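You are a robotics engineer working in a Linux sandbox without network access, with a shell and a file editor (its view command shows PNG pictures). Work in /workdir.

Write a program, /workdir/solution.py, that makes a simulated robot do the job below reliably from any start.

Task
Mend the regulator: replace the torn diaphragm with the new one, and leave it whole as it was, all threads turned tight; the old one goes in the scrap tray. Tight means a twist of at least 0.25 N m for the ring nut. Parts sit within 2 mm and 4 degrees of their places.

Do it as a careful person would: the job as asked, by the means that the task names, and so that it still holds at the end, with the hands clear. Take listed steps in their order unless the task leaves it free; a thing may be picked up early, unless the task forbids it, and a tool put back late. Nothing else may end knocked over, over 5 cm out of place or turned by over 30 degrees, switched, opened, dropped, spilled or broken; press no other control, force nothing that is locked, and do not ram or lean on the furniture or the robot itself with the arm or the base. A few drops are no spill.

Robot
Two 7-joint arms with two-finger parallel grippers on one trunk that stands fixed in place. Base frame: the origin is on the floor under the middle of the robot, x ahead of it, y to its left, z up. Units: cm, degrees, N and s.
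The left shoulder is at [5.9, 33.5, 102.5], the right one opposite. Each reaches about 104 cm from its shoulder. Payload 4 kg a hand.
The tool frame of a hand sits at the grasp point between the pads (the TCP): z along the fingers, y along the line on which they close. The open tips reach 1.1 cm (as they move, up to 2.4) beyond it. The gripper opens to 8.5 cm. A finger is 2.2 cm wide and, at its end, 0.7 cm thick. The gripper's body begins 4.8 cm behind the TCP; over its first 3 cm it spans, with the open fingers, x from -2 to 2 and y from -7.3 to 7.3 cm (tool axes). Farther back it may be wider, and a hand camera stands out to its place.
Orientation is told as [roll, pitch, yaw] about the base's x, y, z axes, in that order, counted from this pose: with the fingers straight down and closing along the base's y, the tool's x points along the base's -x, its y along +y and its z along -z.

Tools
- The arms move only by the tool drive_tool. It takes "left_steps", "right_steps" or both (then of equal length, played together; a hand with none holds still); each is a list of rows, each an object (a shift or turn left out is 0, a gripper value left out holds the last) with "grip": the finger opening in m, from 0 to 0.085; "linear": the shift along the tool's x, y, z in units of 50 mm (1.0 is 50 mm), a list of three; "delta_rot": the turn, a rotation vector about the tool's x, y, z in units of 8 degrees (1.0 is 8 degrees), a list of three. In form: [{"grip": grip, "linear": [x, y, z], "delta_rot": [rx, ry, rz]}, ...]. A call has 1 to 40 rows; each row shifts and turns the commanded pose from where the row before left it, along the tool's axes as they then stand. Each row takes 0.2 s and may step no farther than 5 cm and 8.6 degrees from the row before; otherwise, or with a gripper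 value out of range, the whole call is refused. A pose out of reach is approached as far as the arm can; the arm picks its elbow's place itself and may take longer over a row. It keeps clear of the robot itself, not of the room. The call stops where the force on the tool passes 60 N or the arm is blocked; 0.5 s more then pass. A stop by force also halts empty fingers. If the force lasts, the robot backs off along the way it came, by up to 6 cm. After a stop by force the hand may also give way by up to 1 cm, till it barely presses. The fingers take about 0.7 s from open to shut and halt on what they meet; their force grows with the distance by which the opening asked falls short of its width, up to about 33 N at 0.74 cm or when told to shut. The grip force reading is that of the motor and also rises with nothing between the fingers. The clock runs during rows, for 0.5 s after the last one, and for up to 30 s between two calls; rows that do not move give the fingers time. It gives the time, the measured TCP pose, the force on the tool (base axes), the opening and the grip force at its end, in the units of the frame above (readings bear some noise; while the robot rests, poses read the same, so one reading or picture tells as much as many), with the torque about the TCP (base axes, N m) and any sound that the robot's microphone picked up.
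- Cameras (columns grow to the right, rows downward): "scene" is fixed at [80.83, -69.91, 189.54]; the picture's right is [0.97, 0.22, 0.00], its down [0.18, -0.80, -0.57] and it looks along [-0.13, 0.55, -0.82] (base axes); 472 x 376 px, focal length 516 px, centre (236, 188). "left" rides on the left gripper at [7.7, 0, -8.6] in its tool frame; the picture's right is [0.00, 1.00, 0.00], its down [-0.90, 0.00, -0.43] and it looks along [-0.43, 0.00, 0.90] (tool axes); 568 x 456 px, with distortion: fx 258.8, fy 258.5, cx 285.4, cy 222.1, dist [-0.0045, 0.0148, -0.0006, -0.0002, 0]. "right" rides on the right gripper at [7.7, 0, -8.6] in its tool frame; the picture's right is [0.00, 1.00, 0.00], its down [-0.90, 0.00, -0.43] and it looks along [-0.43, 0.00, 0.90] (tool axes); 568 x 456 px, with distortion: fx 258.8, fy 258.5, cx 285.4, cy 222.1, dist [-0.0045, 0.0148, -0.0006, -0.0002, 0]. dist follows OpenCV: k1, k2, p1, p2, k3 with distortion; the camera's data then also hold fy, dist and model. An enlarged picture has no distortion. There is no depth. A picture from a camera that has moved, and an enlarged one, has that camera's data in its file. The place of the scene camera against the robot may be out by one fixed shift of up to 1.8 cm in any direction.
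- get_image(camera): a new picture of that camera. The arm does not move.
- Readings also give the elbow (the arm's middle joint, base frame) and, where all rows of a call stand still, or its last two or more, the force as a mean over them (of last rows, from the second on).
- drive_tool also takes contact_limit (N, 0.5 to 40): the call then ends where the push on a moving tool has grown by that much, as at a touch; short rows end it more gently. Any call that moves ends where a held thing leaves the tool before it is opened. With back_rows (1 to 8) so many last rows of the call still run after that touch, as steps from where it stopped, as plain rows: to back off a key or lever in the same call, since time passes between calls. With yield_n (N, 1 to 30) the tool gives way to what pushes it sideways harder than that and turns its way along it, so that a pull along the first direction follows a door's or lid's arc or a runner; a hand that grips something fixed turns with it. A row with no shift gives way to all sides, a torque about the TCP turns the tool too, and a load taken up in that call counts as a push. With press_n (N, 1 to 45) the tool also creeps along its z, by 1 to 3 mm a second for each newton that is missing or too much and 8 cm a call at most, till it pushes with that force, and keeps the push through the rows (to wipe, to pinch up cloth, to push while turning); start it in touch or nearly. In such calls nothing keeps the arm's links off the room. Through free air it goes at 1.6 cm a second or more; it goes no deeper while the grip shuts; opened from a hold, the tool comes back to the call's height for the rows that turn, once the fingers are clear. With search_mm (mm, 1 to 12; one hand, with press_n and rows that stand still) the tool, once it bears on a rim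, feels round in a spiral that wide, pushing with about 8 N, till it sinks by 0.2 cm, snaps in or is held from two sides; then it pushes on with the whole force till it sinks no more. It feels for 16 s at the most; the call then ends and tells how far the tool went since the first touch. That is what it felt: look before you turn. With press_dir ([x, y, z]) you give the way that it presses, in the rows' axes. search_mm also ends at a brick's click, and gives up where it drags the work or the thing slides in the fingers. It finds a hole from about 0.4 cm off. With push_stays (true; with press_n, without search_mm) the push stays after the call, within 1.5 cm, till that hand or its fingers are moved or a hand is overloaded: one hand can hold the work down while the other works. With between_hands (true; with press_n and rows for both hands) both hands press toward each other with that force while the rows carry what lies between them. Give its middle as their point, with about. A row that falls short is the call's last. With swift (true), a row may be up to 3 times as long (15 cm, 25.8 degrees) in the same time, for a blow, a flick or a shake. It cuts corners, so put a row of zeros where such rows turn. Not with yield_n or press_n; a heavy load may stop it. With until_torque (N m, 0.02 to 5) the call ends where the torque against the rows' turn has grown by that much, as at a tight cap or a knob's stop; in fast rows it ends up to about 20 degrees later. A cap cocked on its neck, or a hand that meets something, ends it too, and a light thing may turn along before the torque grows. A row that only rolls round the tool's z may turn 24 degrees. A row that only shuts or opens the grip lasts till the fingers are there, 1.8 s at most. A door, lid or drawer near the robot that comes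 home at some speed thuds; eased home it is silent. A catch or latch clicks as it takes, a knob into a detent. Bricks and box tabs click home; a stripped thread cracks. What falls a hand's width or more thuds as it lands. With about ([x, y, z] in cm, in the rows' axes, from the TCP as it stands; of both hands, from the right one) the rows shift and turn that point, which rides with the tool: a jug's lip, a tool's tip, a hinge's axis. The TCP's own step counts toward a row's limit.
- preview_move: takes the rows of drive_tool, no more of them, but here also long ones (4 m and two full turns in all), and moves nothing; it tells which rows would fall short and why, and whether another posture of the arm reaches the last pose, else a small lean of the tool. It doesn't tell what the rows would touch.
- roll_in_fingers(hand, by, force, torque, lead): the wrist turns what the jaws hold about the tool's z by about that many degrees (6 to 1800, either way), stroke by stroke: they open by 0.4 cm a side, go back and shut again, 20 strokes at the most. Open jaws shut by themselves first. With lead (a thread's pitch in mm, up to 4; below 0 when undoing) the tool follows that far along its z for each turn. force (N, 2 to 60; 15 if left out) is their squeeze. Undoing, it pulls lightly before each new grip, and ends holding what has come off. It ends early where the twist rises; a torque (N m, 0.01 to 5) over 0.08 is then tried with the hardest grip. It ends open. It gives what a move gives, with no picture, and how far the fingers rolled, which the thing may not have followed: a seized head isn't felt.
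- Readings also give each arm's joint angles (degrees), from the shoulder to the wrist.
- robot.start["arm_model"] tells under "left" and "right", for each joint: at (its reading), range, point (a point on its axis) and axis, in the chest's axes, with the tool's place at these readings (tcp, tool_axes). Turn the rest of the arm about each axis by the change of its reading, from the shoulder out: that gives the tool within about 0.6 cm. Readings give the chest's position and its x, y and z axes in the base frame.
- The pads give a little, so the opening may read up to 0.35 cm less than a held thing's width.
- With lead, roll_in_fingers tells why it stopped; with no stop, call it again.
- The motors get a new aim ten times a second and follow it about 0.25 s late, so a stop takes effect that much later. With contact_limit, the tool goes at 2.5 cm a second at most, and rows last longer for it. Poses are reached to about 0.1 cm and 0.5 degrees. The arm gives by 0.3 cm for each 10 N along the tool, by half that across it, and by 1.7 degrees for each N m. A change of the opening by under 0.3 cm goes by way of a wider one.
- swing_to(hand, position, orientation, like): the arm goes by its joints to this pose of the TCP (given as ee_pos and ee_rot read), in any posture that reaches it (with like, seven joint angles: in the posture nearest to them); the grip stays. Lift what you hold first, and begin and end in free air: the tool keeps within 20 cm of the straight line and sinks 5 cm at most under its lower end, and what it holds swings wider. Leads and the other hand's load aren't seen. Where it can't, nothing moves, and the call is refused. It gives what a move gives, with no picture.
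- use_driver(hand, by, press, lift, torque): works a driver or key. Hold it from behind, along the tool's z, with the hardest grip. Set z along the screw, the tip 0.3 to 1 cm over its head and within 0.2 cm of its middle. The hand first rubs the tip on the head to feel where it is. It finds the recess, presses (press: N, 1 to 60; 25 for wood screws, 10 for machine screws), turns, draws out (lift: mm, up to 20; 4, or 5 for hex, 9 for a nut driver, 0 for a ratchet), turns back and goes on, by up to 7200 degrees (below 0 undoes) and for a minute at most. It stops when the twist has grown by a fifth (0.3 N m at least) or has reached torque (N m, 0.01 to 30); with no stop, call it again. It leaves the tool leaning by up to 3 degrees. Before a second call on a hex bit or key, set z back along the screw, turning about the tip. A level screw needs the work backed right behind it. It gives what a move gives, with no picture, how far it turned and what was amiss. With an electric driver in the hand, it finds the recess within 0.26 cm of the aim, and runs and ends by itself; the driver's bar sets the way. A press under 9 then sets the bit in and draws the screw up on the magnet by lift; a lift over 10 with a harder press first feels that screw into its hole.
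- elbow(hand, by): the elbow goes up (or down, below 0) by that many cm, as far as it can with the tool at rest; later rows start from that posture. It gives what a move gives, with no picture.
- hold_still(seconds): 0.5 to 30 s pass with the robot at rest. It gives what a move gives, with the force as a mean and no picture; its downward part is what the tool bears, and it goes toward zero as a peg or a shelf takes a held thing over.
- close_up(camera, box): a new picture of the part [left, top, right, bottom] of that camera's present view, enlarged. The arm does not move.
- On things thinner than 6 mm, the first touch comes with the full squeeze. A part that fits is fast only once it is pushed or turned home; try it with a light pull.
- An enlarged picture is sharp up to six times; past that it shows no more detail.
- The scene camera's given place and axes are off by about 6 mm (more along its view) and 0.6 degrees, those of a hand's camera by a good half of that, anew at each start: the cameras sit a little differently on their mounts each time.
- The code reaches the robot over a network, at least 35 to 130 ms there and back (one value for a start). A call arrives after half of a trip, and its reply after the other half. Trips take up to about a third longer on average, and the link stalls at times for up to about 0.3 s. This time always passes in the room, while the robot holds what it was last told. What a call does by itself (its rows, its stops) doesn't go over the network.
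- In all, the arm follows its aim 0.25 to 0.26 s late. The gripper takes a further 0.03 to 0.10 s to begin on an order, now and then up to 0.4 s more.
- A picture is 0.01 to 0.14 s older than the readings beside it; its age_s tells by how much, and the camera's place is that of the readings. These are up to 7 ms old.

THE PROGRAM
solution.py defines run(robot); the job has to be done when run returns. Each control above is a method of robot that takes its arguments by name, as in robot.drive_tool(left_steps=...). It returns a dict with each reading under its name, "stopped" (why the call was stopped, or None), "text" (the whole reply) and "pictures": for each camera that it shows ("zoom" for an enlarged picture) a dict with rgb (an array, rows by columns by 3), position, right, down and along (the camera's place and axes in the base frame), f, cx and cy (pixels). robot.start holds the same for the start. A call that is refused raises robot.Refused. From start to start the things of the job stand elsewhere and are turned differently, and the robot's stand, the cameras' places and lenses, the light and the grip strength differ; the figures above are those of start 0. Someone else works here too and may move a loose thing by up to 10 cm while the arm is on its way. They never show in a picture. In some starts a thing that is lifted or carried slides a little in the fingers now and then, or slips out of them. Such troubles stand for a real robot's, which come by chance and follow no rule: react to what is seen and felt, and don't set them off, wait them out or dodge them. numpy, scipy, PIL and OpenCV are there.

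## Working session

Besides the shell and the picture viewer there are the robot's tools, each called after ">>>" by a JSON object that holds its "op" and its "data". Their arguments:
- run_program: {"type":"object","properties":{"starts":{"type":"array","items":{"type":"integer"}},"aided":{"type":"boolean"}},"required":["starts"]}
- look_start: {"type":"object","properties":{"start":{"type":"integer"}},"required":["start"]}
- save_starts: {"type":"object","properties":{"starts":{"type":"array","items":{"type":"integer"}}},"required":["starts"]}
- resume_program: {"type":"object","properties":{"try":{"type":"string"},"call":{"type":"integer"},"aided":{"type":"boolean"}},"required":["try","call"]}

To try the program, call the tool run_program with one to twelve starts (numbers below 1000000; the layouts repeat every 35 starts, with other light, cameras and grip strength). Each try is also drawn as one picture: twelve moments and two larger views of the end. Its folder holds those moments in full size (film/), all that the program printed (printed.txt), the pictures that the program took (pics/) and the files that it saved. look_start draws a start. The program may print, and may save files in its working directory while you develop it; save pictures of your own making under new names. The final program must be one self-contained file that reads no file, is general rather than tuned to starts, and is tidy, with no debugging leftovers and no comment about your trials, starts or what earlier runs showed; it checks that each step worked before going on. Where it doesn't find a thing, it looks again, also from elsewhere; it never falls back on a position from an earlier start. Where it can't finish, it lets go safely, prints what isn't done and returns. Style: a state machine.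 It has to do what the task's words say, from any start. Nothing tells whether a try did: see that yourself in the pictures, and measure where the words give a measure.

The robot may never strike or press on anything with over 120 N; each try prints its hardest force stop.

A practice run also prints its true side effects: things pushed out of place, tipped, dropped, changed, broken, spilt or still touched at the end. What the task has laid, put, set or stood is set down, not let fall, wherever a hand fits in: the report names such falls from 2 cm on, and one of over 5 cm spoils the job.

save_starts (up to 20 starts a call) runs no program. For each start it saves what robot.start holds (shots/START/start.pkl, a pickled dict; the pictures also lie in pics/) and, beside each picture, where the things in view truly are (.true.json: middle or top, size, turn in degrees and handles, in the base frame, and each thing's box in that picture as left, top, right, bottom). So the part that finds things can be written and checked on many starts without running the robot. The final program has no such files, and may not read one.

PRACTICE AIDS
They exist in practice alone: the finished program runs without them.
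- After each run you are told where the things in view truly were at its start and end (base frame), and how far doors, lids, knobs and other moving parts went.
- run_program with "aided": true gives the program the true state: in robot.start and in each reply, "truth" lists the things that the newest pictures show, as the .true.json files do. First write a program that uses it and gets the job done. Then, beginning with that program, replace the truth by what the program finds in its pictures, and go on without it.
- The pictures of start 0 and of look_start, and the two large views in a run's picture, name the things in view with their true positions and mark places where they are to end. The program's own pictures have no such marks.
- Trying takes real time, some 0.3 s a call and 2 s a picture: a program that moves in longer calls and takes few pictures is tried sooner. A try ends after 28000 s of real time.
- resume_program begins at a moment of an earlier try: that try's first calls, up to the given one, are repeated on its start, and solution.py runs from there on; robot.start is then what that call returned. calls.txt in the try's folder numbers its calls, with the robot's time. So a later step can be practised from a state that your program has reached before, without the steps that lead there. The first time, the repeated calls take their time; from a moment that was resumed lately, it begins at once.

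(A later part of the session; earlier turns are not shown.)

```bash
cd /workdir && cat dev/motion.py dev/camera.py
```

```text
"""Mend the regulator: take it apart, swap the diaphragm, put it together and tighten the nut."""
from collections import Counter
from contextlib import suppress
from dataclasses import dataclass, field
from enum import Enum, auto
from functools import cache, cached_property
from itertools import combinations, compress, product
from typing import NamedTuple

import cv2
import numpy as np
from scipy.ndimage import gaussian_filter1d
from scipy.spatial.transform import Rotation

UP = np.array([0.0, 0.0, 1.0])
MOST_TWIST = 135.0  # of the wrist, either way
FOLDED = 29.0       # the least distance from shoulder to wrist


# ---------------------------------------------------------------- geometry

def unit(v):
    v = np.asarray(v, float)
    return v / (np.linalg.norm(v, axis=-1, keepdims=True) + 1e-12)


def wrap(deg):
    return (deg + 180.0) % 360.0 - 180.0


def towards(deg):
    return np.array([np.cos(np.radians(deg)), np.sin(np.radians(deg)), 0.0])


def bearing(v):
    return float(np.degrees(np.arctan2(v[1], v[0])))


def flat(v):
    return np.array([v[0], v[1], 0.0])


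def span(v):
    """Length of the horizontal part of v."""
    return float(np.hypot(v[0], v[1]))


def angle(a, b):
    return float(np.degrees(np.arccos(np.clip(unit(a) @ unit(b), -1.0, 1.0))))


def turned(rotvec_deg):
    return Rotation.from_rotvec(rotvec_deg, degrees=True).as_matrix()


def rotvec(matrix):
    return Rotation.from_matrix(matrix).as_rotvec(degrees=True)


def swing(a, b):
    """The shortest turn that takes direction a to direction b, as a rotation vector."""
    return unit(np.cross(a, b)) * angle(a, b)


def tool_axes(heading, lean=0.0):
    """Fingers down with the camera on the side of `heading`; the tips lean to that side."""
    return turned(UP * heading) @ turned([0.0, -lean, 0.0]) @ np.diag([1.0, -1.0, -1.0])


def split_axes(axes):
    """A tool's axes as its swing away from straight down and its heading."""
    away = swing(-UP, axes[:, 2])
    return away, bearing((turned(away).T @ axes)[:, 0])


def tip_reach(gap):
    """How far the finger tips stand beyond the TCP at this opening."""
    return 2.4 - 1.3 * (gap / 8.5) ** 2


# ---------------------------------------------------------------- the arms

class Trouble(Exception):
    """A step did not work out; the state machine looks again and decides what comes next."""


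class OutOfReach(Trouble):
    """The arm's joints did not let it get to a pose."""


class Link:
    """The robot together with its newest readings."""

    def __init__(self, robot):
        self.robot = robot
        self.now = dict(robot.start)

    def call(self, control, **arguments):
        try:
            reply = getattr(self.robot, control)(**arguments)
        except self.robot.Refused as refusal:
            raise Trouble(f"{control} was refused: {refusal}") from None
        self.now.update(reply)
        return reply


class Arm:
    """One arm: keeps track of its commanded pose and turns poses into rows."""

    def __init__(self, link, side):
        self.link, self.side = link, side
        model = link.now["arm_model"][side]
        joints = np.array(model["point"])
        self.shoulder = np.array(link.now["chest position"]) + [*joints[0][:2], joints[1][2]]
        self.hand_length = np.linalg.norm(model["tcp"] - joints[5])
        self.upper_arm = np.linalg.norm(joints[3] - joints[1])
        self.forearm = np.linalg.norm(joints[5] - joints[3])
        self.length = self.upper_arm + self.forearm - 1.5
        self.barred = []  # poses that the arm could not get to
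        self.wrist_sign = np.sign(model["axis"][6][2])
        self.free_height = max(self.position[2], self.shoulder[2]) + 4.0
        self.home = flat(self.shoulder) + [30.0, 0.0, self.free_height + 8.0]
        self.home_posture = [*self.reading("joint angles")[:6].tolist(), 0.0]
        self.aim, self.aim_axes = self.position, self.axes
        self.in_free_air = True

    def reading(self, name):
        return np.array(self.link.now[f"{self.side}_{name}"], float)

    @property
    def position(self):
        return self.reading("ee_pos")

    @property
    def axes(self):
        turn = Rotation.from_euler("xyz", self.reading("ee_rot"), degrees=True)
        return turn.as_matrix() @ np.diag([-1.0, 1.0, -1.0])

    @property
    def gap(self):
        return float(self.reading("finger_gap"))

    @property
    def wrist(self):
        """The last joint's angle, counted anticlockwise from above."""
        return self.wrist_sign * self.reading("joint angles")[6]

    @property
    def wound_up(self):
        """Whether the wrist has flipped over, as may happen when the tool leans far."""
        bent = abs(self.reading("joint angles")[5]) > 35.0
        return bent and abs(self.present_twist() - self.wrist) > 70.0

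    def azimuth(self, point):
        return bearing(point - self.shoulder)

    def twist(self, point, axes):
        """The last joint's angle, roughly, with the tool at this pose."""
        return wrap(split_axes(axes)[1] - self.azimuth(point))

    def spare_reach(self, point, axes):
        wrist = point - self.hand_length * axes[..., 2]
        return self.length - np.linalg.norm(wrist - self.shoulder, axis=-1)

    def wrist_bend(self, point, axes):
        """The angle between forearm and tool at a pose, with the elbow up."""
        way = point - self.hand_length * axes[:, 2] - self.shoulder
        far = np.linalg.norm(way)
        cosine = (self.forearm ** 2 + far ** 2 - self.upper_arm ** 2) / (2 * self.forearm * far)
        dip = np.degrees(np.arccos(np.clip(cosine, -1.0, 1.0))) * unit(np.cross(UP, way))
        return angle(turned(dip) @ way, axes[:, 2])

    def joints_allow(self, point, axes):
        """Whether elbow and wrist keep off their end stops at a pose that is within reach."""
        barred = any(span(point - other) < 10.0 and np.linalg.norm(rotvec(axes.T @ turn)) < 35.0
                     for other, turn in self.barred)
        return (abs(self.twist(point, axes)) < MOST_TWIST and self.wrist_bend(point, axes) < 112.0
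                and self.spare_reach(point, axes) < self.length - FOLDED - 2.0 and not barred)

    def drawn_in(self, point, axes):
        """The point, moved level as far as it lies out of reach."""
        wrist = point - self.hand_length * axes[:, 2] - self.shoulder
        limits = np.sqrt(np.maximum(np.square([FOLDED, self.length]) - wrist[2] ** 2, 0.0))
        return point + unit(flat(wrist)) * (np.clip(span(wrist), *limits) - span(wrist))

    def present_twist(self):
        return self.wrist + wrap(self.twist(self.aim, self.aim_axes) - self.wrist)

    def sweep(self, point, axes):
        """Poses on the straight way to a pose, both ends too; the wrist keeps off its end stop."""
        away0, heading0 = split_axes(self.aim_axes)
        away1 = split_axes(axes)[0]
        change = (self.twist(point, axes) - self.present_twist()
                  + wrap(self.azimuth(point) - self.azimuth(self.aim)))
        count = 2 + int(np.linalg.norm(point - self.aim) / 0.6
                        + (abs(change) + np.linalg.norm(away1 - away0)) / 10.0)
        return [(self.aim + s * (point - self.aim),
                 turned(away0 + s * (away1 - away0)) @ tool_axes(heading0 + s * change))
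                for s in np.linspace(0.0, 1.0, count)]

    def move(self, point, axes=None, pace=3.0, grip=None, **options):
        """Go straight to a pose; tells whether the arm got there without a stop."""
        point = np.asarray(point, float)
        poses = [(point, self.aim_axes)] if axes is None else self.sweep(point, axes)
        return self.follow(poses, pace, grip, **options)

    def shift(self, by, **options):
        return self.move(self.aim + by, **options)

    def follow(self, poses, pace=3.0, grip=None, spin=8.0, **options):
        """Run along a list of poses in rows of at most `pace` cm and `spin` degrees."""
        poses = [(self.aim, self.aim_axes)] + list(poses)
        cost = np.cumsum([0.0] + [
            max(np.linalg.norm(b[0] - a[0]) / pace,
                np.linalg.norm(rotvec(a[1].T @ b[1])) / spin, 1e-9)
            for a, b in zip(poses, poses[1:])])
        count = int(np.ceil(cost[-1]))
        stations = []
        for s in np.arange(1, count + 1) * cost[-1] / count:
            i = min(int(np.searchsorted(cost, s)), len(poses) - 1)
            (p0, a0), (p1, a1) = poses[i - 1], poses[i]
            share = (s - cost[i - 1]) / (cost[i] - cost[i - 1])
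            stations.append((p0 + share * (p1 - p0), a0 @ turned(share * rotvec(a0.T @ a1))))
        return all(self.drive(stations[i:i + 40], grip, **options)
                   for i in range(0, count, 40))

    def drive(self, stations, grip=None, **options):
        rows, (point, axes) = [], (self.aim, self.aim_axes)
        for next_point, next_axes in stations:
            rows.append({"linear": (axes.T @ (next_point - point) / 5.0).round(6).tolist(),
                         "delta_rot": (rotvec(axes.T @ next_axes) / 8.0).round(6).tolist()})
            point, axes = next_point, next_axes
        if grip is not None:
            rows[0]["grip"] = float(np.clip(grip, 0.0, 8.5)) / 100.0
        reply = self.link.call("drive_tool", **{f"{self.side}_steps": rows}, **options)
        arrived = not reply["stopped"] and "out of reach" not in reply["text"]
        if arrived:
            self.aim, self.aim_axes = point, axes
            if np.linalg.norm(self.reading("ft_force")) < 2.0 and self.in_free_air:
                self.trim_aim()
        elif "on the row's line" in (reply["stopped"] or ""):
            way = unit(point - self.aim)
            self.aim = self.aim + way * (way @ (self.position - self.aim))
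            if np.linalg.norm(rotvec(axes.T @ self.aim_axes)) > 0.01:
                self.aim, self.aim_axes = self.position, self.axes
        else:
            self.aim, self.aim_axes = self.position, self.axes
        return arrived

    def rise(self):
        """Go up into free air and bring the tool upright, rolling off the wrist's end stop."""
        excess = self.wrist - np.clip(self.wrist, -MOST_TWIST, MOST_TWIST)
        axes = tool_axes(split_axes(self.aim_axes)[1] - excess)
        self.follow([(self.drawn_in(flat(self.aim) + UP * self.free_height, axes), axes)])

    def unwind(self):
        """Swing the arm back into a plain posture."""
        self.rise()
        for place in (self.home, self.home + 18.0 * towards(0.0)):
            with suppress(Trouble):
                self.link.call("swing_to", hand=self.side, position=place.tolist(),
                               orientation=[0.0, 0.0, 180.0], like=self.home_posture)
                break
        self.aim, self.aim_axes = self.position, self.axes

    def park(self):
        """Go up and out of the way, in front of the own shoulder."""
        self.rise()
        axes = tool_axes(np.copysign(90.0, self.present_twist()))
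        if self.wound_up or not self.move(self.home, axes):
            self.unwind()

        self.drive([(self.aim, self.aim_axes)], opening)

    def force(self, rows=4):
        """The mean force on the resting tool."""
        self.link.call("drive_tool", **{f"{self.side}_steps": [{}] * rows})
        return self.reading("mean force")

    def trim_aim(self):
        """In free air the measured pose scatters round the commanded one: lean towards it."""
        miss, skew = self.position - self.aim, rotvec(self.axes @ self.aim_axes.T)
        self.aim = self.aim + miss * (0.25 if np.linalg.norm(miss) < 0.3 else 0.7)
        self.aim_axes = turned(skew * (0.25 if np.linalg.norm(skew) < 0.7 else 0.7)) @ self.aim_axes


# ---------------------------------------------------------------- pictures

class View:
    """A picture freed of distortion, with the place of its camera and of the hand under it."""

    def __init__(self, picture, mount=np.zeros(6), hand=None):
        self.rgb = np.ascontiguousarray(picture["rgb"])
        self.f = float(picture["f"])
        self.centre = np.array([picture["cx"], picture["cy"]], float) - 0.5
        self.blank = np.zeros(self.rgb.shape[:2], bool)
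        if picture.get("dist") is not None:
            lens = np.array([[self.f, 0, self.centre[0]],
                             [0, picture.get("fy", self.f), self.centre[1]], [0, 0, 1]])
            plain = lens.copy()
            plain[1, 1] = self.f
            self.rgb, filled = (
                cv2.undistort(image, lens, np.array(picture["dist"], float), None, plain)
                for image in (self.rgb, np.ones(self.blank.shape, np.float32)))
            self.blank = cv2.erode(filled, np.ones((5, 5))) < 0.99
        self.size = np.array(self.rgb.shape[1::-1])
        self.given_position = np.array(picture["position"], float)
        self.given_axes = Rotation.from_matrix(np.column_stack(
            [picture["right"], picture["down"], picture["along"]])).as_matrix()
        self.hand = hand
        self.remount(mount)

    def remount(self, mount):
        """Correct the camera's given place by a shift and a turn in its own axes."""
        self.position = self.given_position + self.given_axes @ mount[:3]
        self.axes = self.given_axes @ turned(mount[3:])

    def project(self, points):
        local = (np.asarray(points) - self.position) @ self.axes
        return self.centre + self.f * local[..., :2] / np.maximum(local[..., 2:], 0.5)

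    def ray(self, pixels):
        across = (np.asarray(pixels, float) - self.centre) / self.f
        return unit(np.concatenate([across, np.ones_like(across[..., :1])], -1) @ self.axes.T)

    def on_level(self, pixels, height):
        ray = self.ray(pixels)
        return self.position + ray * (height - self.position[2]) / np.minimum(ray[..., 2:], -1e-3)

    def scale(self, point):
        """Pixels to the centimetre at this point."""
        return self.f / max((point - self.position) @ self.axes[:, 2], 0.5)

    def inside(self, pixels, border=0):
        return np.all((pixels >= border) & (pixels <= self.size - 1 - border), -1)

    def shows(self, pixels, border=0):
        """Which of the pixels are in the picture and clear of the hand."""
        return self.inside(pixels, border) & ~self.lookup(self.hidden, pixels)

    def lookup(self, image, pixels):
        """The image's values at the nearest pixels."""
        index = np.clip(np.rint(pixels), 0, self.size - 1).astype(int)
        return image[index[..., 1], index[..., 0]]

    def cover(self, hulls):
        """The pixels covered by convex bodies, each given by its corners."""
        mask = np.zeros(self.rgb.shape[:2], np.uint8)
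        for corners in hulls:
            pixels = np.rint(8 * self.project(corners).clip(-4000, 4000)).astype(np.int32)
            cv2.fillConvexPoly(mask, cv2.convexHull(pixels), 1, shift=3)
        return mask > 0

    def cover_box(self, box):
        """The pixels covered by a box, which may reach behind the camera."""
        rays = self.ray(np.stack(np.meshgrid(*map(np.arange, self.size)), -1)) @ box.axes + 1e-9
        eye = (self.position - box.middle) @ box.axes
        near, far = ((side * np.sign(rays) * box.half - eye) / rays for side in (-1, 1))
        return np.maximum(near.max(-1), 0.0) < far.min(-1)

    @cached_property
    def hidden(self):
        """The pixels that show nothing, or the hand that carries the camera."""
        if self.hand is None:
            return self.blank
        point, axes, gap = self.hand
        return self.blank | self.cover([point + corners @ axes.T for corners in hand_blocks(gap)])

    @cached_property
    def colours(self):
        """Masks of the telling colours, with the light's own cast taken out."""
        rgb = cv2.GaussianBlur(self.rgb, (0, 0), 0.7).astype(np.float32) + 1.0
        top, low = rgb.max(2), rgb.min(2)
        pale = (top > 90) & (low > 0.75 * top)
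        if pale.mean() > 0.05:
            cast = np.median(rgb[pale], 0)
            rgb *= cast.mean() / cast
        hue, depth, value = cv2.split(cv2.cvtColor(rgb, cv2.COLOR_RGB2HSV))
        hue, lit = wrap(hue), value > 35
        return {"brass": lit & (hue > 27) & (hue < 60) & (depth > 0.17),
                "orange": lit & (hue > 11.5) & (hue <= 27) & (depth > 0.35),
                "red": lit & (hue > -14) & (hue <= 12) & (depth > 0.25),
                "blue": lit & (hue > -175) & (hue < -135) & (depth > 0.16),
                "grey": (depth < 0.25) | ~lit}

    @cached_property
    def busy(self):
        """The pixels at which the lightness changes sharply."""
        light = np.log(cv2.GaussianBlur(self.rgb.astype(np.float32).mean(2), (0, 0), 1.2) + 20.0)
        return np.hypot(*np.gradient(light)) > 0.018

    @cached_property
    def tones(self):
        """Lightness and warmth of colour, the two cues for edges."""
        rgb = np.sqrt(cv2.GaussianBlur(self.rgb.astype(np.float32), (0, 0), 1.0) / 255.0)
        return np.dstack([rgb.mean(2), rgb[..., 0] - rgb[..., 2]])


def block(xs, ys, zs):
    return np.array([(x, y, z) for x in xs for y in ys for z in zs], float)


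def hand_blocks(gap):
    """The hand as its camera sees it: convex blocks in the tool's axes."""
    tip, half = tip_reach(gap), gap / 2
    finger = [block((-1.15, 1.15), (half - 0.05, half + 0.85), (tip - 3.9, tip + 0.05)),
              block((-1.0, 1.0), (half + 0.3, half + 1.75), (tip - 3.9, tip - 0.5)),
              np.vstack([block((-1.6, 1.6), (half + 0.1, half + 2.3), (tip - 3.6,)),
                         block((-2.0, 2.0), (1.0, 7.3), (-6.0, -8.0))])]
    return finger + [corners * [1, -1, 1] for corners in finger] + [
        block((-3.2, 3.2), (-4.0, 4.0), (-6.2, -8.0))]


class Camera:
    """The camera on a hand. Its place follows from the tool's, with a mount that is measured."""

    def __init__(self, link, arm):
        self.link, self.arm = link, arm
        self.lens = View(link.now["pictures"][arm.side])
        self.offset = arm.axes.T @ (self.lens.position - arm.position)
        self.turn = arm.axes.T @ self.lens.axes
        self.mount = np.zeros(6)
        self.measured = False

    def view(self, picture):
        point, axes = self.arm.position, self.arm.axes
        right, down, along = (axes @ self.turn).T
        picture = dict(picture, position=point + axes @ self.offset,
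                       right=right, down=down, along=along)
        return View(picture, self.mount, (point, axes, self.arm.gap))

    def wide(self):
        reply = self.link.call("get_image", camera=self.arm.side)
        return self.view(reply["pictures"][self.arm.side])

    def close(self, point, radius):
        """An enlarged picture of what lies within `radius` of the point."""
        local = (self.arm.axes.T @ (point - self.arm.position) - self.offset) @ self.turn
        scale = self.lens.f / max(local[2], 3.0)
        half = np.minimum(radius * scale * np.array([1.25, 1.0]), self.lens.size / 2 - 1)
        middle = np.clip(self.lens.centre + scale * local[:2], half, self.lens.size - half)
        box = np.concatenate([middle - half, middle + half]).astype(int).tolist()
        reply = self.link.call("close_up", camera=self.arm.side, box=box)
        return self.view(reply["pictures"]["zoom"])
```

```bash
cd /workdir && cp -r dev tmp/dev_final_a && cat dev/off.py && cat tmp/t13.py && cat dev/probe.py && cat dev/tumble.py && cat tmp/mkplan.py
```

```text
# offline planner harness
MORE=['find','bench','stray','hand','job']; exec(open('/workdir/dev/tv.py').read())
import time
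class Fake:
    Refused=RuntimeError
    def __init__(s,n): s.start=pickle.load(open(f'/workdir/shots/{n}/start.pkl','rb'))
def job_of(run):
    M=load(run); V,b=survey_views(M); b.map=TableMap(V,b.foot)
    J=Job(Fake(int(run.split('start')[1]))); J.bench=b
    for h in J.hands: h.bench=b
    J.hand=J.nearest_hand(b.foot); return J
def spots_for(J,part):
    main=J.nearest_hand(J.bench.foot)
    return J.bench.free_spots(part, lambda points: main.spare_reach(points + UP * 14.0, tool_axes(0.0)) > 0)
def vjob(J,part):
    "plan + virtual execution"
    spots=spots_for(J,part); hand,g=J.plan(part,spots,part.release_tilts); hold=g.hold
    J.hand=hand; hand.hold=hold; hand.aim,hand.aim_axes=g.point,g.axes; J.bench.lift_out(part)
    goal,axes=J.drop(spots,part.release_tilts); hand.hold=None
    p=hold.pose.carried_to(hold.tool_point(goal,axes),axes)
    return hand,g,goal,axes,p
def plot(J,extra=()):
    b=J.bench; tm=b.map; im=np.dstack([(tm.to_edge>0)*120,np.clip(tm.bare_radius*15,0,140),(tm.bare_radius>0)*90]).astype(np.uint8)
    im[b.board.distance(tm.points)<0]//=2; im=cv2.resize(im[::-1,::-1],None,fx=3,fy=3,interpolation=0)
    px=lambda p:tuple(np.rint((271-(p-b.foot)[:2]*6)[::-1]).astype(int))
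    for p,c in zip(b.parts,[(0,100,255),(255,255,255),(255,255,0),(0,255,255),(0,0,0)]):
        if p.pose: cv2.circle(im,px(p.pose.base),int(6*p.shape.radius),c,2)
    e=b.exposure()
    for t in range(0,360,5): cv2.circle(im,px(b.foot+towards(t)*40*e[t]),1,(0,0,255),-1)
    return im
exec(open('/workdir/dev/off.py').read()); ims=[]; import os
NM={'new diaphragm':'diaphragm'}
def cases(runs=None):
    for r in runs or sorted(os.listdir('/workdir/data')):
        if int(r[:3])<25: continue
        M=load(r)
        for i,m in enumerate(M):
            if 'locate' in m:
                name,point=m['locate']; b=bench_of(m); part=[p for p in b.parts if p.name==name][0]
                T={}
                for k in M[i-2:i+1]: T.update(k['T'])
                yield r,i+1,b,part,point,[view(k,m['mount']) for k in M[i-2:i+1]],T.get(NM.get(name,name))
if __name__=='__main__':
  show=os.environ.get('SHOW','').split()
  for r,i,b,part,point,V,t in cases(sys.argv[1:]):
    if os.environ.get('PART') and os.environ['PART'] not in part.name: continue
    t0=time.time(); p=locate(b,part,V,point)
    c=p and np.mean([np.vstack(Body(part.shape,p).hulls()).min(0),np.vstack(Body(part.shape,p).hulls()).max(0)],0)
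    print(r,i,part.name,None if p is None else '%s tilt %.0f'%(c,p.tilt),'| true',t and (t['centre'],t['tilt']),'%.1fs'%(time.time()-t0),[tuple(map(float,d)) for d in globals().get('DBG',[])]); globals().get('DBG',[]).clear()
    if f'{r[:3]}_{r.split("start")[1]}:{i}' in show or show==['all']: ims+=[cv2.resize(draw(v,[(part.shape,p)] if p else [],text=f'{r} {i}'),None,fx=.72,fy=.72,interpolation=cv2.INTER_AREA) for v in V]
  if ims: sheet(ims,3)


# ---- development probe (not part of the final program)
import pickle, time, traceback, re
np.set_printoptions(precision=2, suppress=True, linewidth=200)
import builtins
def print(*a,**k):
    with open('log.txt','a') as f: builtins.print(*a,**k,file=f)
    if len(a)==1 and str(a[0]).startswith(('Not done','The regulator is','Traceback')) or (len(a)==1 and re.match('[A-Z_]+: ',str(a[0]))): builtins.print(str(a[0])[-400:])
META=[]; TRUTH={}; JOB=[None]; TAG=['']
NAMES={'new diaphragm':'diaphragm'}
def _true(part):
    t=TRUTH.get(NAMES.get(part.name,part.name)); return t
_call=Link.call
def call(self,control,**k):
    r=_call(self,control,**k)
    for t in r.get('truth') or []:
        if 'centre' in t: TRUTH[t['name']]=t
    if control in('get_image','close_up'):
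        pic=list(r['pictures'].values())[0]; J=JOB[0]; b=J.bench
        META.append(dict(tag=TAG[0],cam=k['camera'],pic={a:v for a,v in pic.items() if a!='rgb'},truth=r.get('truth'),
            mount=J.hand.camera.mount.copy() if J.hand else None,
            bench=dict(foot=b.foot,yaw=b.yaw,tray=b.tray and tuple(b.tray),board=b.board and tuple(b.board),poses={p.name:p.pose and (p.pose.base,p.pose.axis) for p in b.parts},stack=[p.name for p in b.stack]),
            now={a:v for a,v in self.now.items() if a not in('pictures','truth','text','arm_model')}))
        pickle.dump(META,open('meta.pkl','wb'))
    elif control=='drive_tool':
        x=[l for l in r['text'].split('\n') if not l.startswith(('left_','right_','t:','chest','left joints','right joints')) and 'times; it has' not in l and 'as much as was asked' not in l and 'torque grew' not in l]
        if x: print('   !',r.get('t'),[l[:110] for l in x])
    return r
Link.call=call
_fit=fit_shape
def fit_shape(views,shape,guess,shifts,turns=(),others=(),mount=None):
    p,q=_fit(views,shape,guess,shifts,turns,others,mount)
    n={NUT:'ring nut',BONNET:'bonnet',SPRING:'spring',DISC:'diaphragm',TORN:'torn diaphragm',WHOLE_TOP:'ring nut'}.get(shape); t=TRUTH.get(n)
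    e='' if not t or t['tilt']>3 else 'err %s'%(p.base-[*t['centre'][:2],t['foot_top_z'][0]])
    if VERBOSE or q<.6: print('    fit#%d'%len(META),n,len(views),'q %.2f'%q,'d',p.base-guess.base,'tilt %.1f'%p.tilt,e,'' if mount is None else mount)
    return p,q
_lower=Hand.lower
def lower(self,h,*a):
    _lower(self,h,*a); print('    lower %.2f'%self.height_over(h))
_roll=Hand.roll
def roll(self,d,*a,**k):
    t=self.present_twist(); r=_roll(self,d,*a,**k)
    if d<0 and self.gap<6: print('    roll %.0f -> %.0f'%(d,self.present_twist()-t),self.reading('wrist_torque'),self.reading('gripper_force'))
    return r
Hand.roll=roll
Hand.lower=lower
_next=Job.next_step
def next_step(self):
    s=_next(self); TAG[0]=s[0].name+' '+(s[1].name if s[1] else '')
    print('%.0f'%self.link.now['t'],TAG[0],end='\n' if VERBOSE else '; '); return s
Job.next_step=next_step
_drop=Job.placing
def drop(self,g,t):
    r=_drop(self,g,t)
    if VERBOSE: print('    drop',self.hand.side,r[0],'slant %.0f lean %.0f twist %.0f'%(self.hand.hold.lean_for(0),angle(r[1][:,2],-UP),self.hand.twist(*r)))
    return r
Job.placing=drop
VERBOSE=True
def run(robot):
    JOB[0]=Job(robot); t=time.process_time()
    try: JOB[0].run()
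    except Exception: print(traceback.format_exc()[-1500:])
    print('cpu %.0f'%(time.process_time()-t))
_locate=locate
def locate(bench,part,views,point):
    t0=time.process_time(); p=_locate(bench,part,views,point); t=_true(part)
    META[-1]['locate']=(part.name,point); pickle.dump(META,open('meta.pkl','wb'))
    print('  LOCATE#%d'%len(META),part.name,'at',point,'->',None if p is None else (p.at(part.shape.height/2),'tilt %.0f'%p.tilt),'true',t and (t['centre'],t['tilt']),'%.1fs'%(time.process_time()-t0))
    return p
AIMS=[]
_trim=Arm.trim_aim
def trim_aim(self):
    a0,x0=self.aim.copy(),self.aim_axes.copy(); _trim(self)
    AIMS.append((self.link.now['t'],self.side,TAG[0],a0,self.position,self.aim.copy(),rotvec(self.axes@x0.T),rotvec(self.aim_axes@x0.T),NCALL[0],NSYNC[0],self.reading('joint angles')))
    pickle.dump(AIMS,open('aims.pkl','wb'))
Arm.trim_aim=trim_aim
NCALL=[0]; NSYNC=[0]; _drive=Arm.drive
def drive(self,st,*a,**k):
    NCALL[0]+=1
    if not np.allclose(self.aim,getattr(self,'_last',0)): NSYNC[0]+=1
    r=_drive(self,st,*a,**k); self._last=self.aim.copy()
    if not r: NSYNC[0]+=1
    return r
Arm.drive=drive
_slot=Job.read_slot
def read_slot(self):
    a=_slot(self); print('    slot',a,'true',TRUTH.get('bonnet',{}).get('yaw')); return a
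Job.read_slot=read_slot


# ---- development only: tumbles parts on purpose, to practise the recovery
_next3=Job.next_step
TODO=[]; KEEP={}
def sabotage(self,part,kind,x):
    b=self.bench; spots=self.spots(part); print('  SABOTAGE',part.name,kind,x)
    tilts=[x,-x] if kind in('tilt','over') else [0]
    keep=part.topples,part.grips; part.topples=180
    if kind=='wall':
        pts=b.map.points.reshape(-1,3); d=(b.board if x[0]=='board' else b.tray).distance(pts+UP*1.5)
        spots=sorted(pts[(abs(d-x[1])<.1)&b.map.holds(pts)&(np.linalg.norm(pts-b.foot,axis=1)>9)],key=lambda p:span(p-b.foot))[:30]
        part.grips=tuple(part.grips[i] for i in x[2]); tilts=[part.lying_tilts[0],-part.lying_tilts[0]]
    try:
        if not self.hand.hold: self.fetch(part,spots,tilts)
        goal,axes=self.placing(spots,tilts+([np.sign(x)*60] if kind=='tilt' else []))
    finally: part.topples,part.grips=keep
    h=self.hand
    if kind in('wall','over'):
        h.set_down(goal,axes); part.pose=None; return
    if kind=='tilt': goal=goal+UP*(1.0 if part is not b.nut else 0.3)
    if kind=='fall': goal=goal+UP*x
    if kind=='off': goal=flat(b.foot)+UP*(b.top()+.8)+x*unit(flat(goal-b.foot)); axes=h.aim_axes
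    h.travel(h.hold.tool_point(goal,axes),axes); h.set_grip(h.hold.width+1.5); h.force(8); h.check_hold()
def next_step3(self):
    s=_next3(self); b=self.bench
    if b.map is None:
        TODO[:]=PLANS[min(PLANS,key=lambda k:np.linalg.norm(np.subtract(STARTS[k],self.link.now['left_ee_pos'])))]
        return s
    part=s[1] or (b.old if s[0] is State.SCRAP else None)
    if s[0] is State.SEARCH:
        for p in list(KEEP):
            if KEEP[p][1]: p.grips=KEEP.pop(p)[0]
        t=_true(part)
        if t and t['centre'][2]<60: return State.DONE,None
    if s[0] in(State.LAY_ASIDE,State.SCRAP) and not self.hand.hold and part in KEEP: KEEP[part][1]=True
    if TODO and TODO[0][1] in('wall','over','grips') and s[0] is State.LAY_ASIDE and not self.hand.hold and part.name==TODO[0][0] and part.pose.tilt>45:
        name,kind,x=TODO.pop(0)
        if kind=='grips':
            KEEP[part]=[part.grips,True]; part.grips=tuple(part.grips[i] for i in x); print('  SABOTAGE grips',x); return s
        try: sabotage(self,part,kind,x)
        except Trouble as e: print('  (sabotage) '+str(e))
        return self.next_step()
    calm=all(p.pose and (p in b.stack or b.stands_free(p) or p is b.old and b.over_tray(p.middle)) or (self.hand.hold and self.hand.hold.part is p and abs(self.hand.hold.lean_for(0))<30) for p in b.parts) and not b.in_doubt*len(b.stack)
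    if s[0] in(State.UNSCREW,State.LAY_ASIDE,State.SCRAP,State.FIT) and calm:
        for p in list(KEEP): p.grips=KEEP.pop(p)[0]
        while TODO and TODO[0][1] in('wall','over','grips'): print('  (skipped)',TODO.pop(0))
        if not TODO and STOP: return State.DONE,None
        if TODO:
            name,kind,x=TODO[0]; p=[q for q in b.parts if q.name==name][0]
            if kind=='off': ok=p is part
            else: ok=not self.hand.hold and (p not in b.stack or p is part)
            if ok:
                TODO.pop(0)
                try: sabotage(self,p,kind,x)
                except Trouble as e: print('  (sabotage) '+str(e))
                return self.next_step()
    return s
Job.next_step=next_step3
MOST_VISITS=20
_take=Hand.take
def take(self,g):
    print('    take',self.side,g.part.name,'w %.1f lean0 %.0f tool lean %.0f'%(g.width,g.hold.lean_for(0),angle(g.axes[:,2],-UP))); _take(self,g); print('    gap %.2f'%self.gap)
Hand.take=take
import pickle,sys
def mk(plans,stop=True):
    st={k:pickle.load(open(f'/workdir/shots/{k}/start.pkl','rb'))['left_ee_pos'] for k in plans}
    open('/workdir/tmp/plan.py','w').write(f'\nPLANS={plans!r}\nSTARTS={ {k:[float(x) for x in v] for k,v in st.items()}!r}\nSTOP={stop}\n')
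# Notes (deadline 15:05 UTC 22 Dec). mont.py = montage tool
Geometry (table z=74): seat floor 79.5, neck rim top 80.4, nut tight 79.4-81.0 (dia 5.7), nut at thread start 80.0-81.6; pitch 2mm, 3 turns + ~13 deg
bonnet 79.9-84.6 (body dia 2.97, flange 4.2), black screw on top; spring dia 2.0 x 3.4 (80.1-83.5), diaphragm dia 4.2 x 2.3, stem dia 1.19
Order: body, diaphragm(stem up), spring, bonnet, nut. Bonnet lifts together with loose nut (nut hangs .5 lower). Spring stands on table fine.
Tips beyond TCP: 2.4 shut, 1.1 open. Commanded pose persists between calls; aim noise sd .04cm/.15deg per move. 3N per mm along z
Nut comes free only when pulled lightly while turning; roll_in_fingers undo kept turning & jammed (0.84Nm) -> use own strokes.
j7 limit: camera pointing at own shoulder (yaw==azimuth) is forbidden. wrist 30.95 behind TCP, shoulder-wrist max 73.5
A row that falls short ends the call. Start 0 has a slip event (grip force drops to 0 for a moment) after lifting ~3cm.
Torque readings chatter +-0.4 when a tight nut is gripped. Layouts 20-34 kept unseen for final tests.
```

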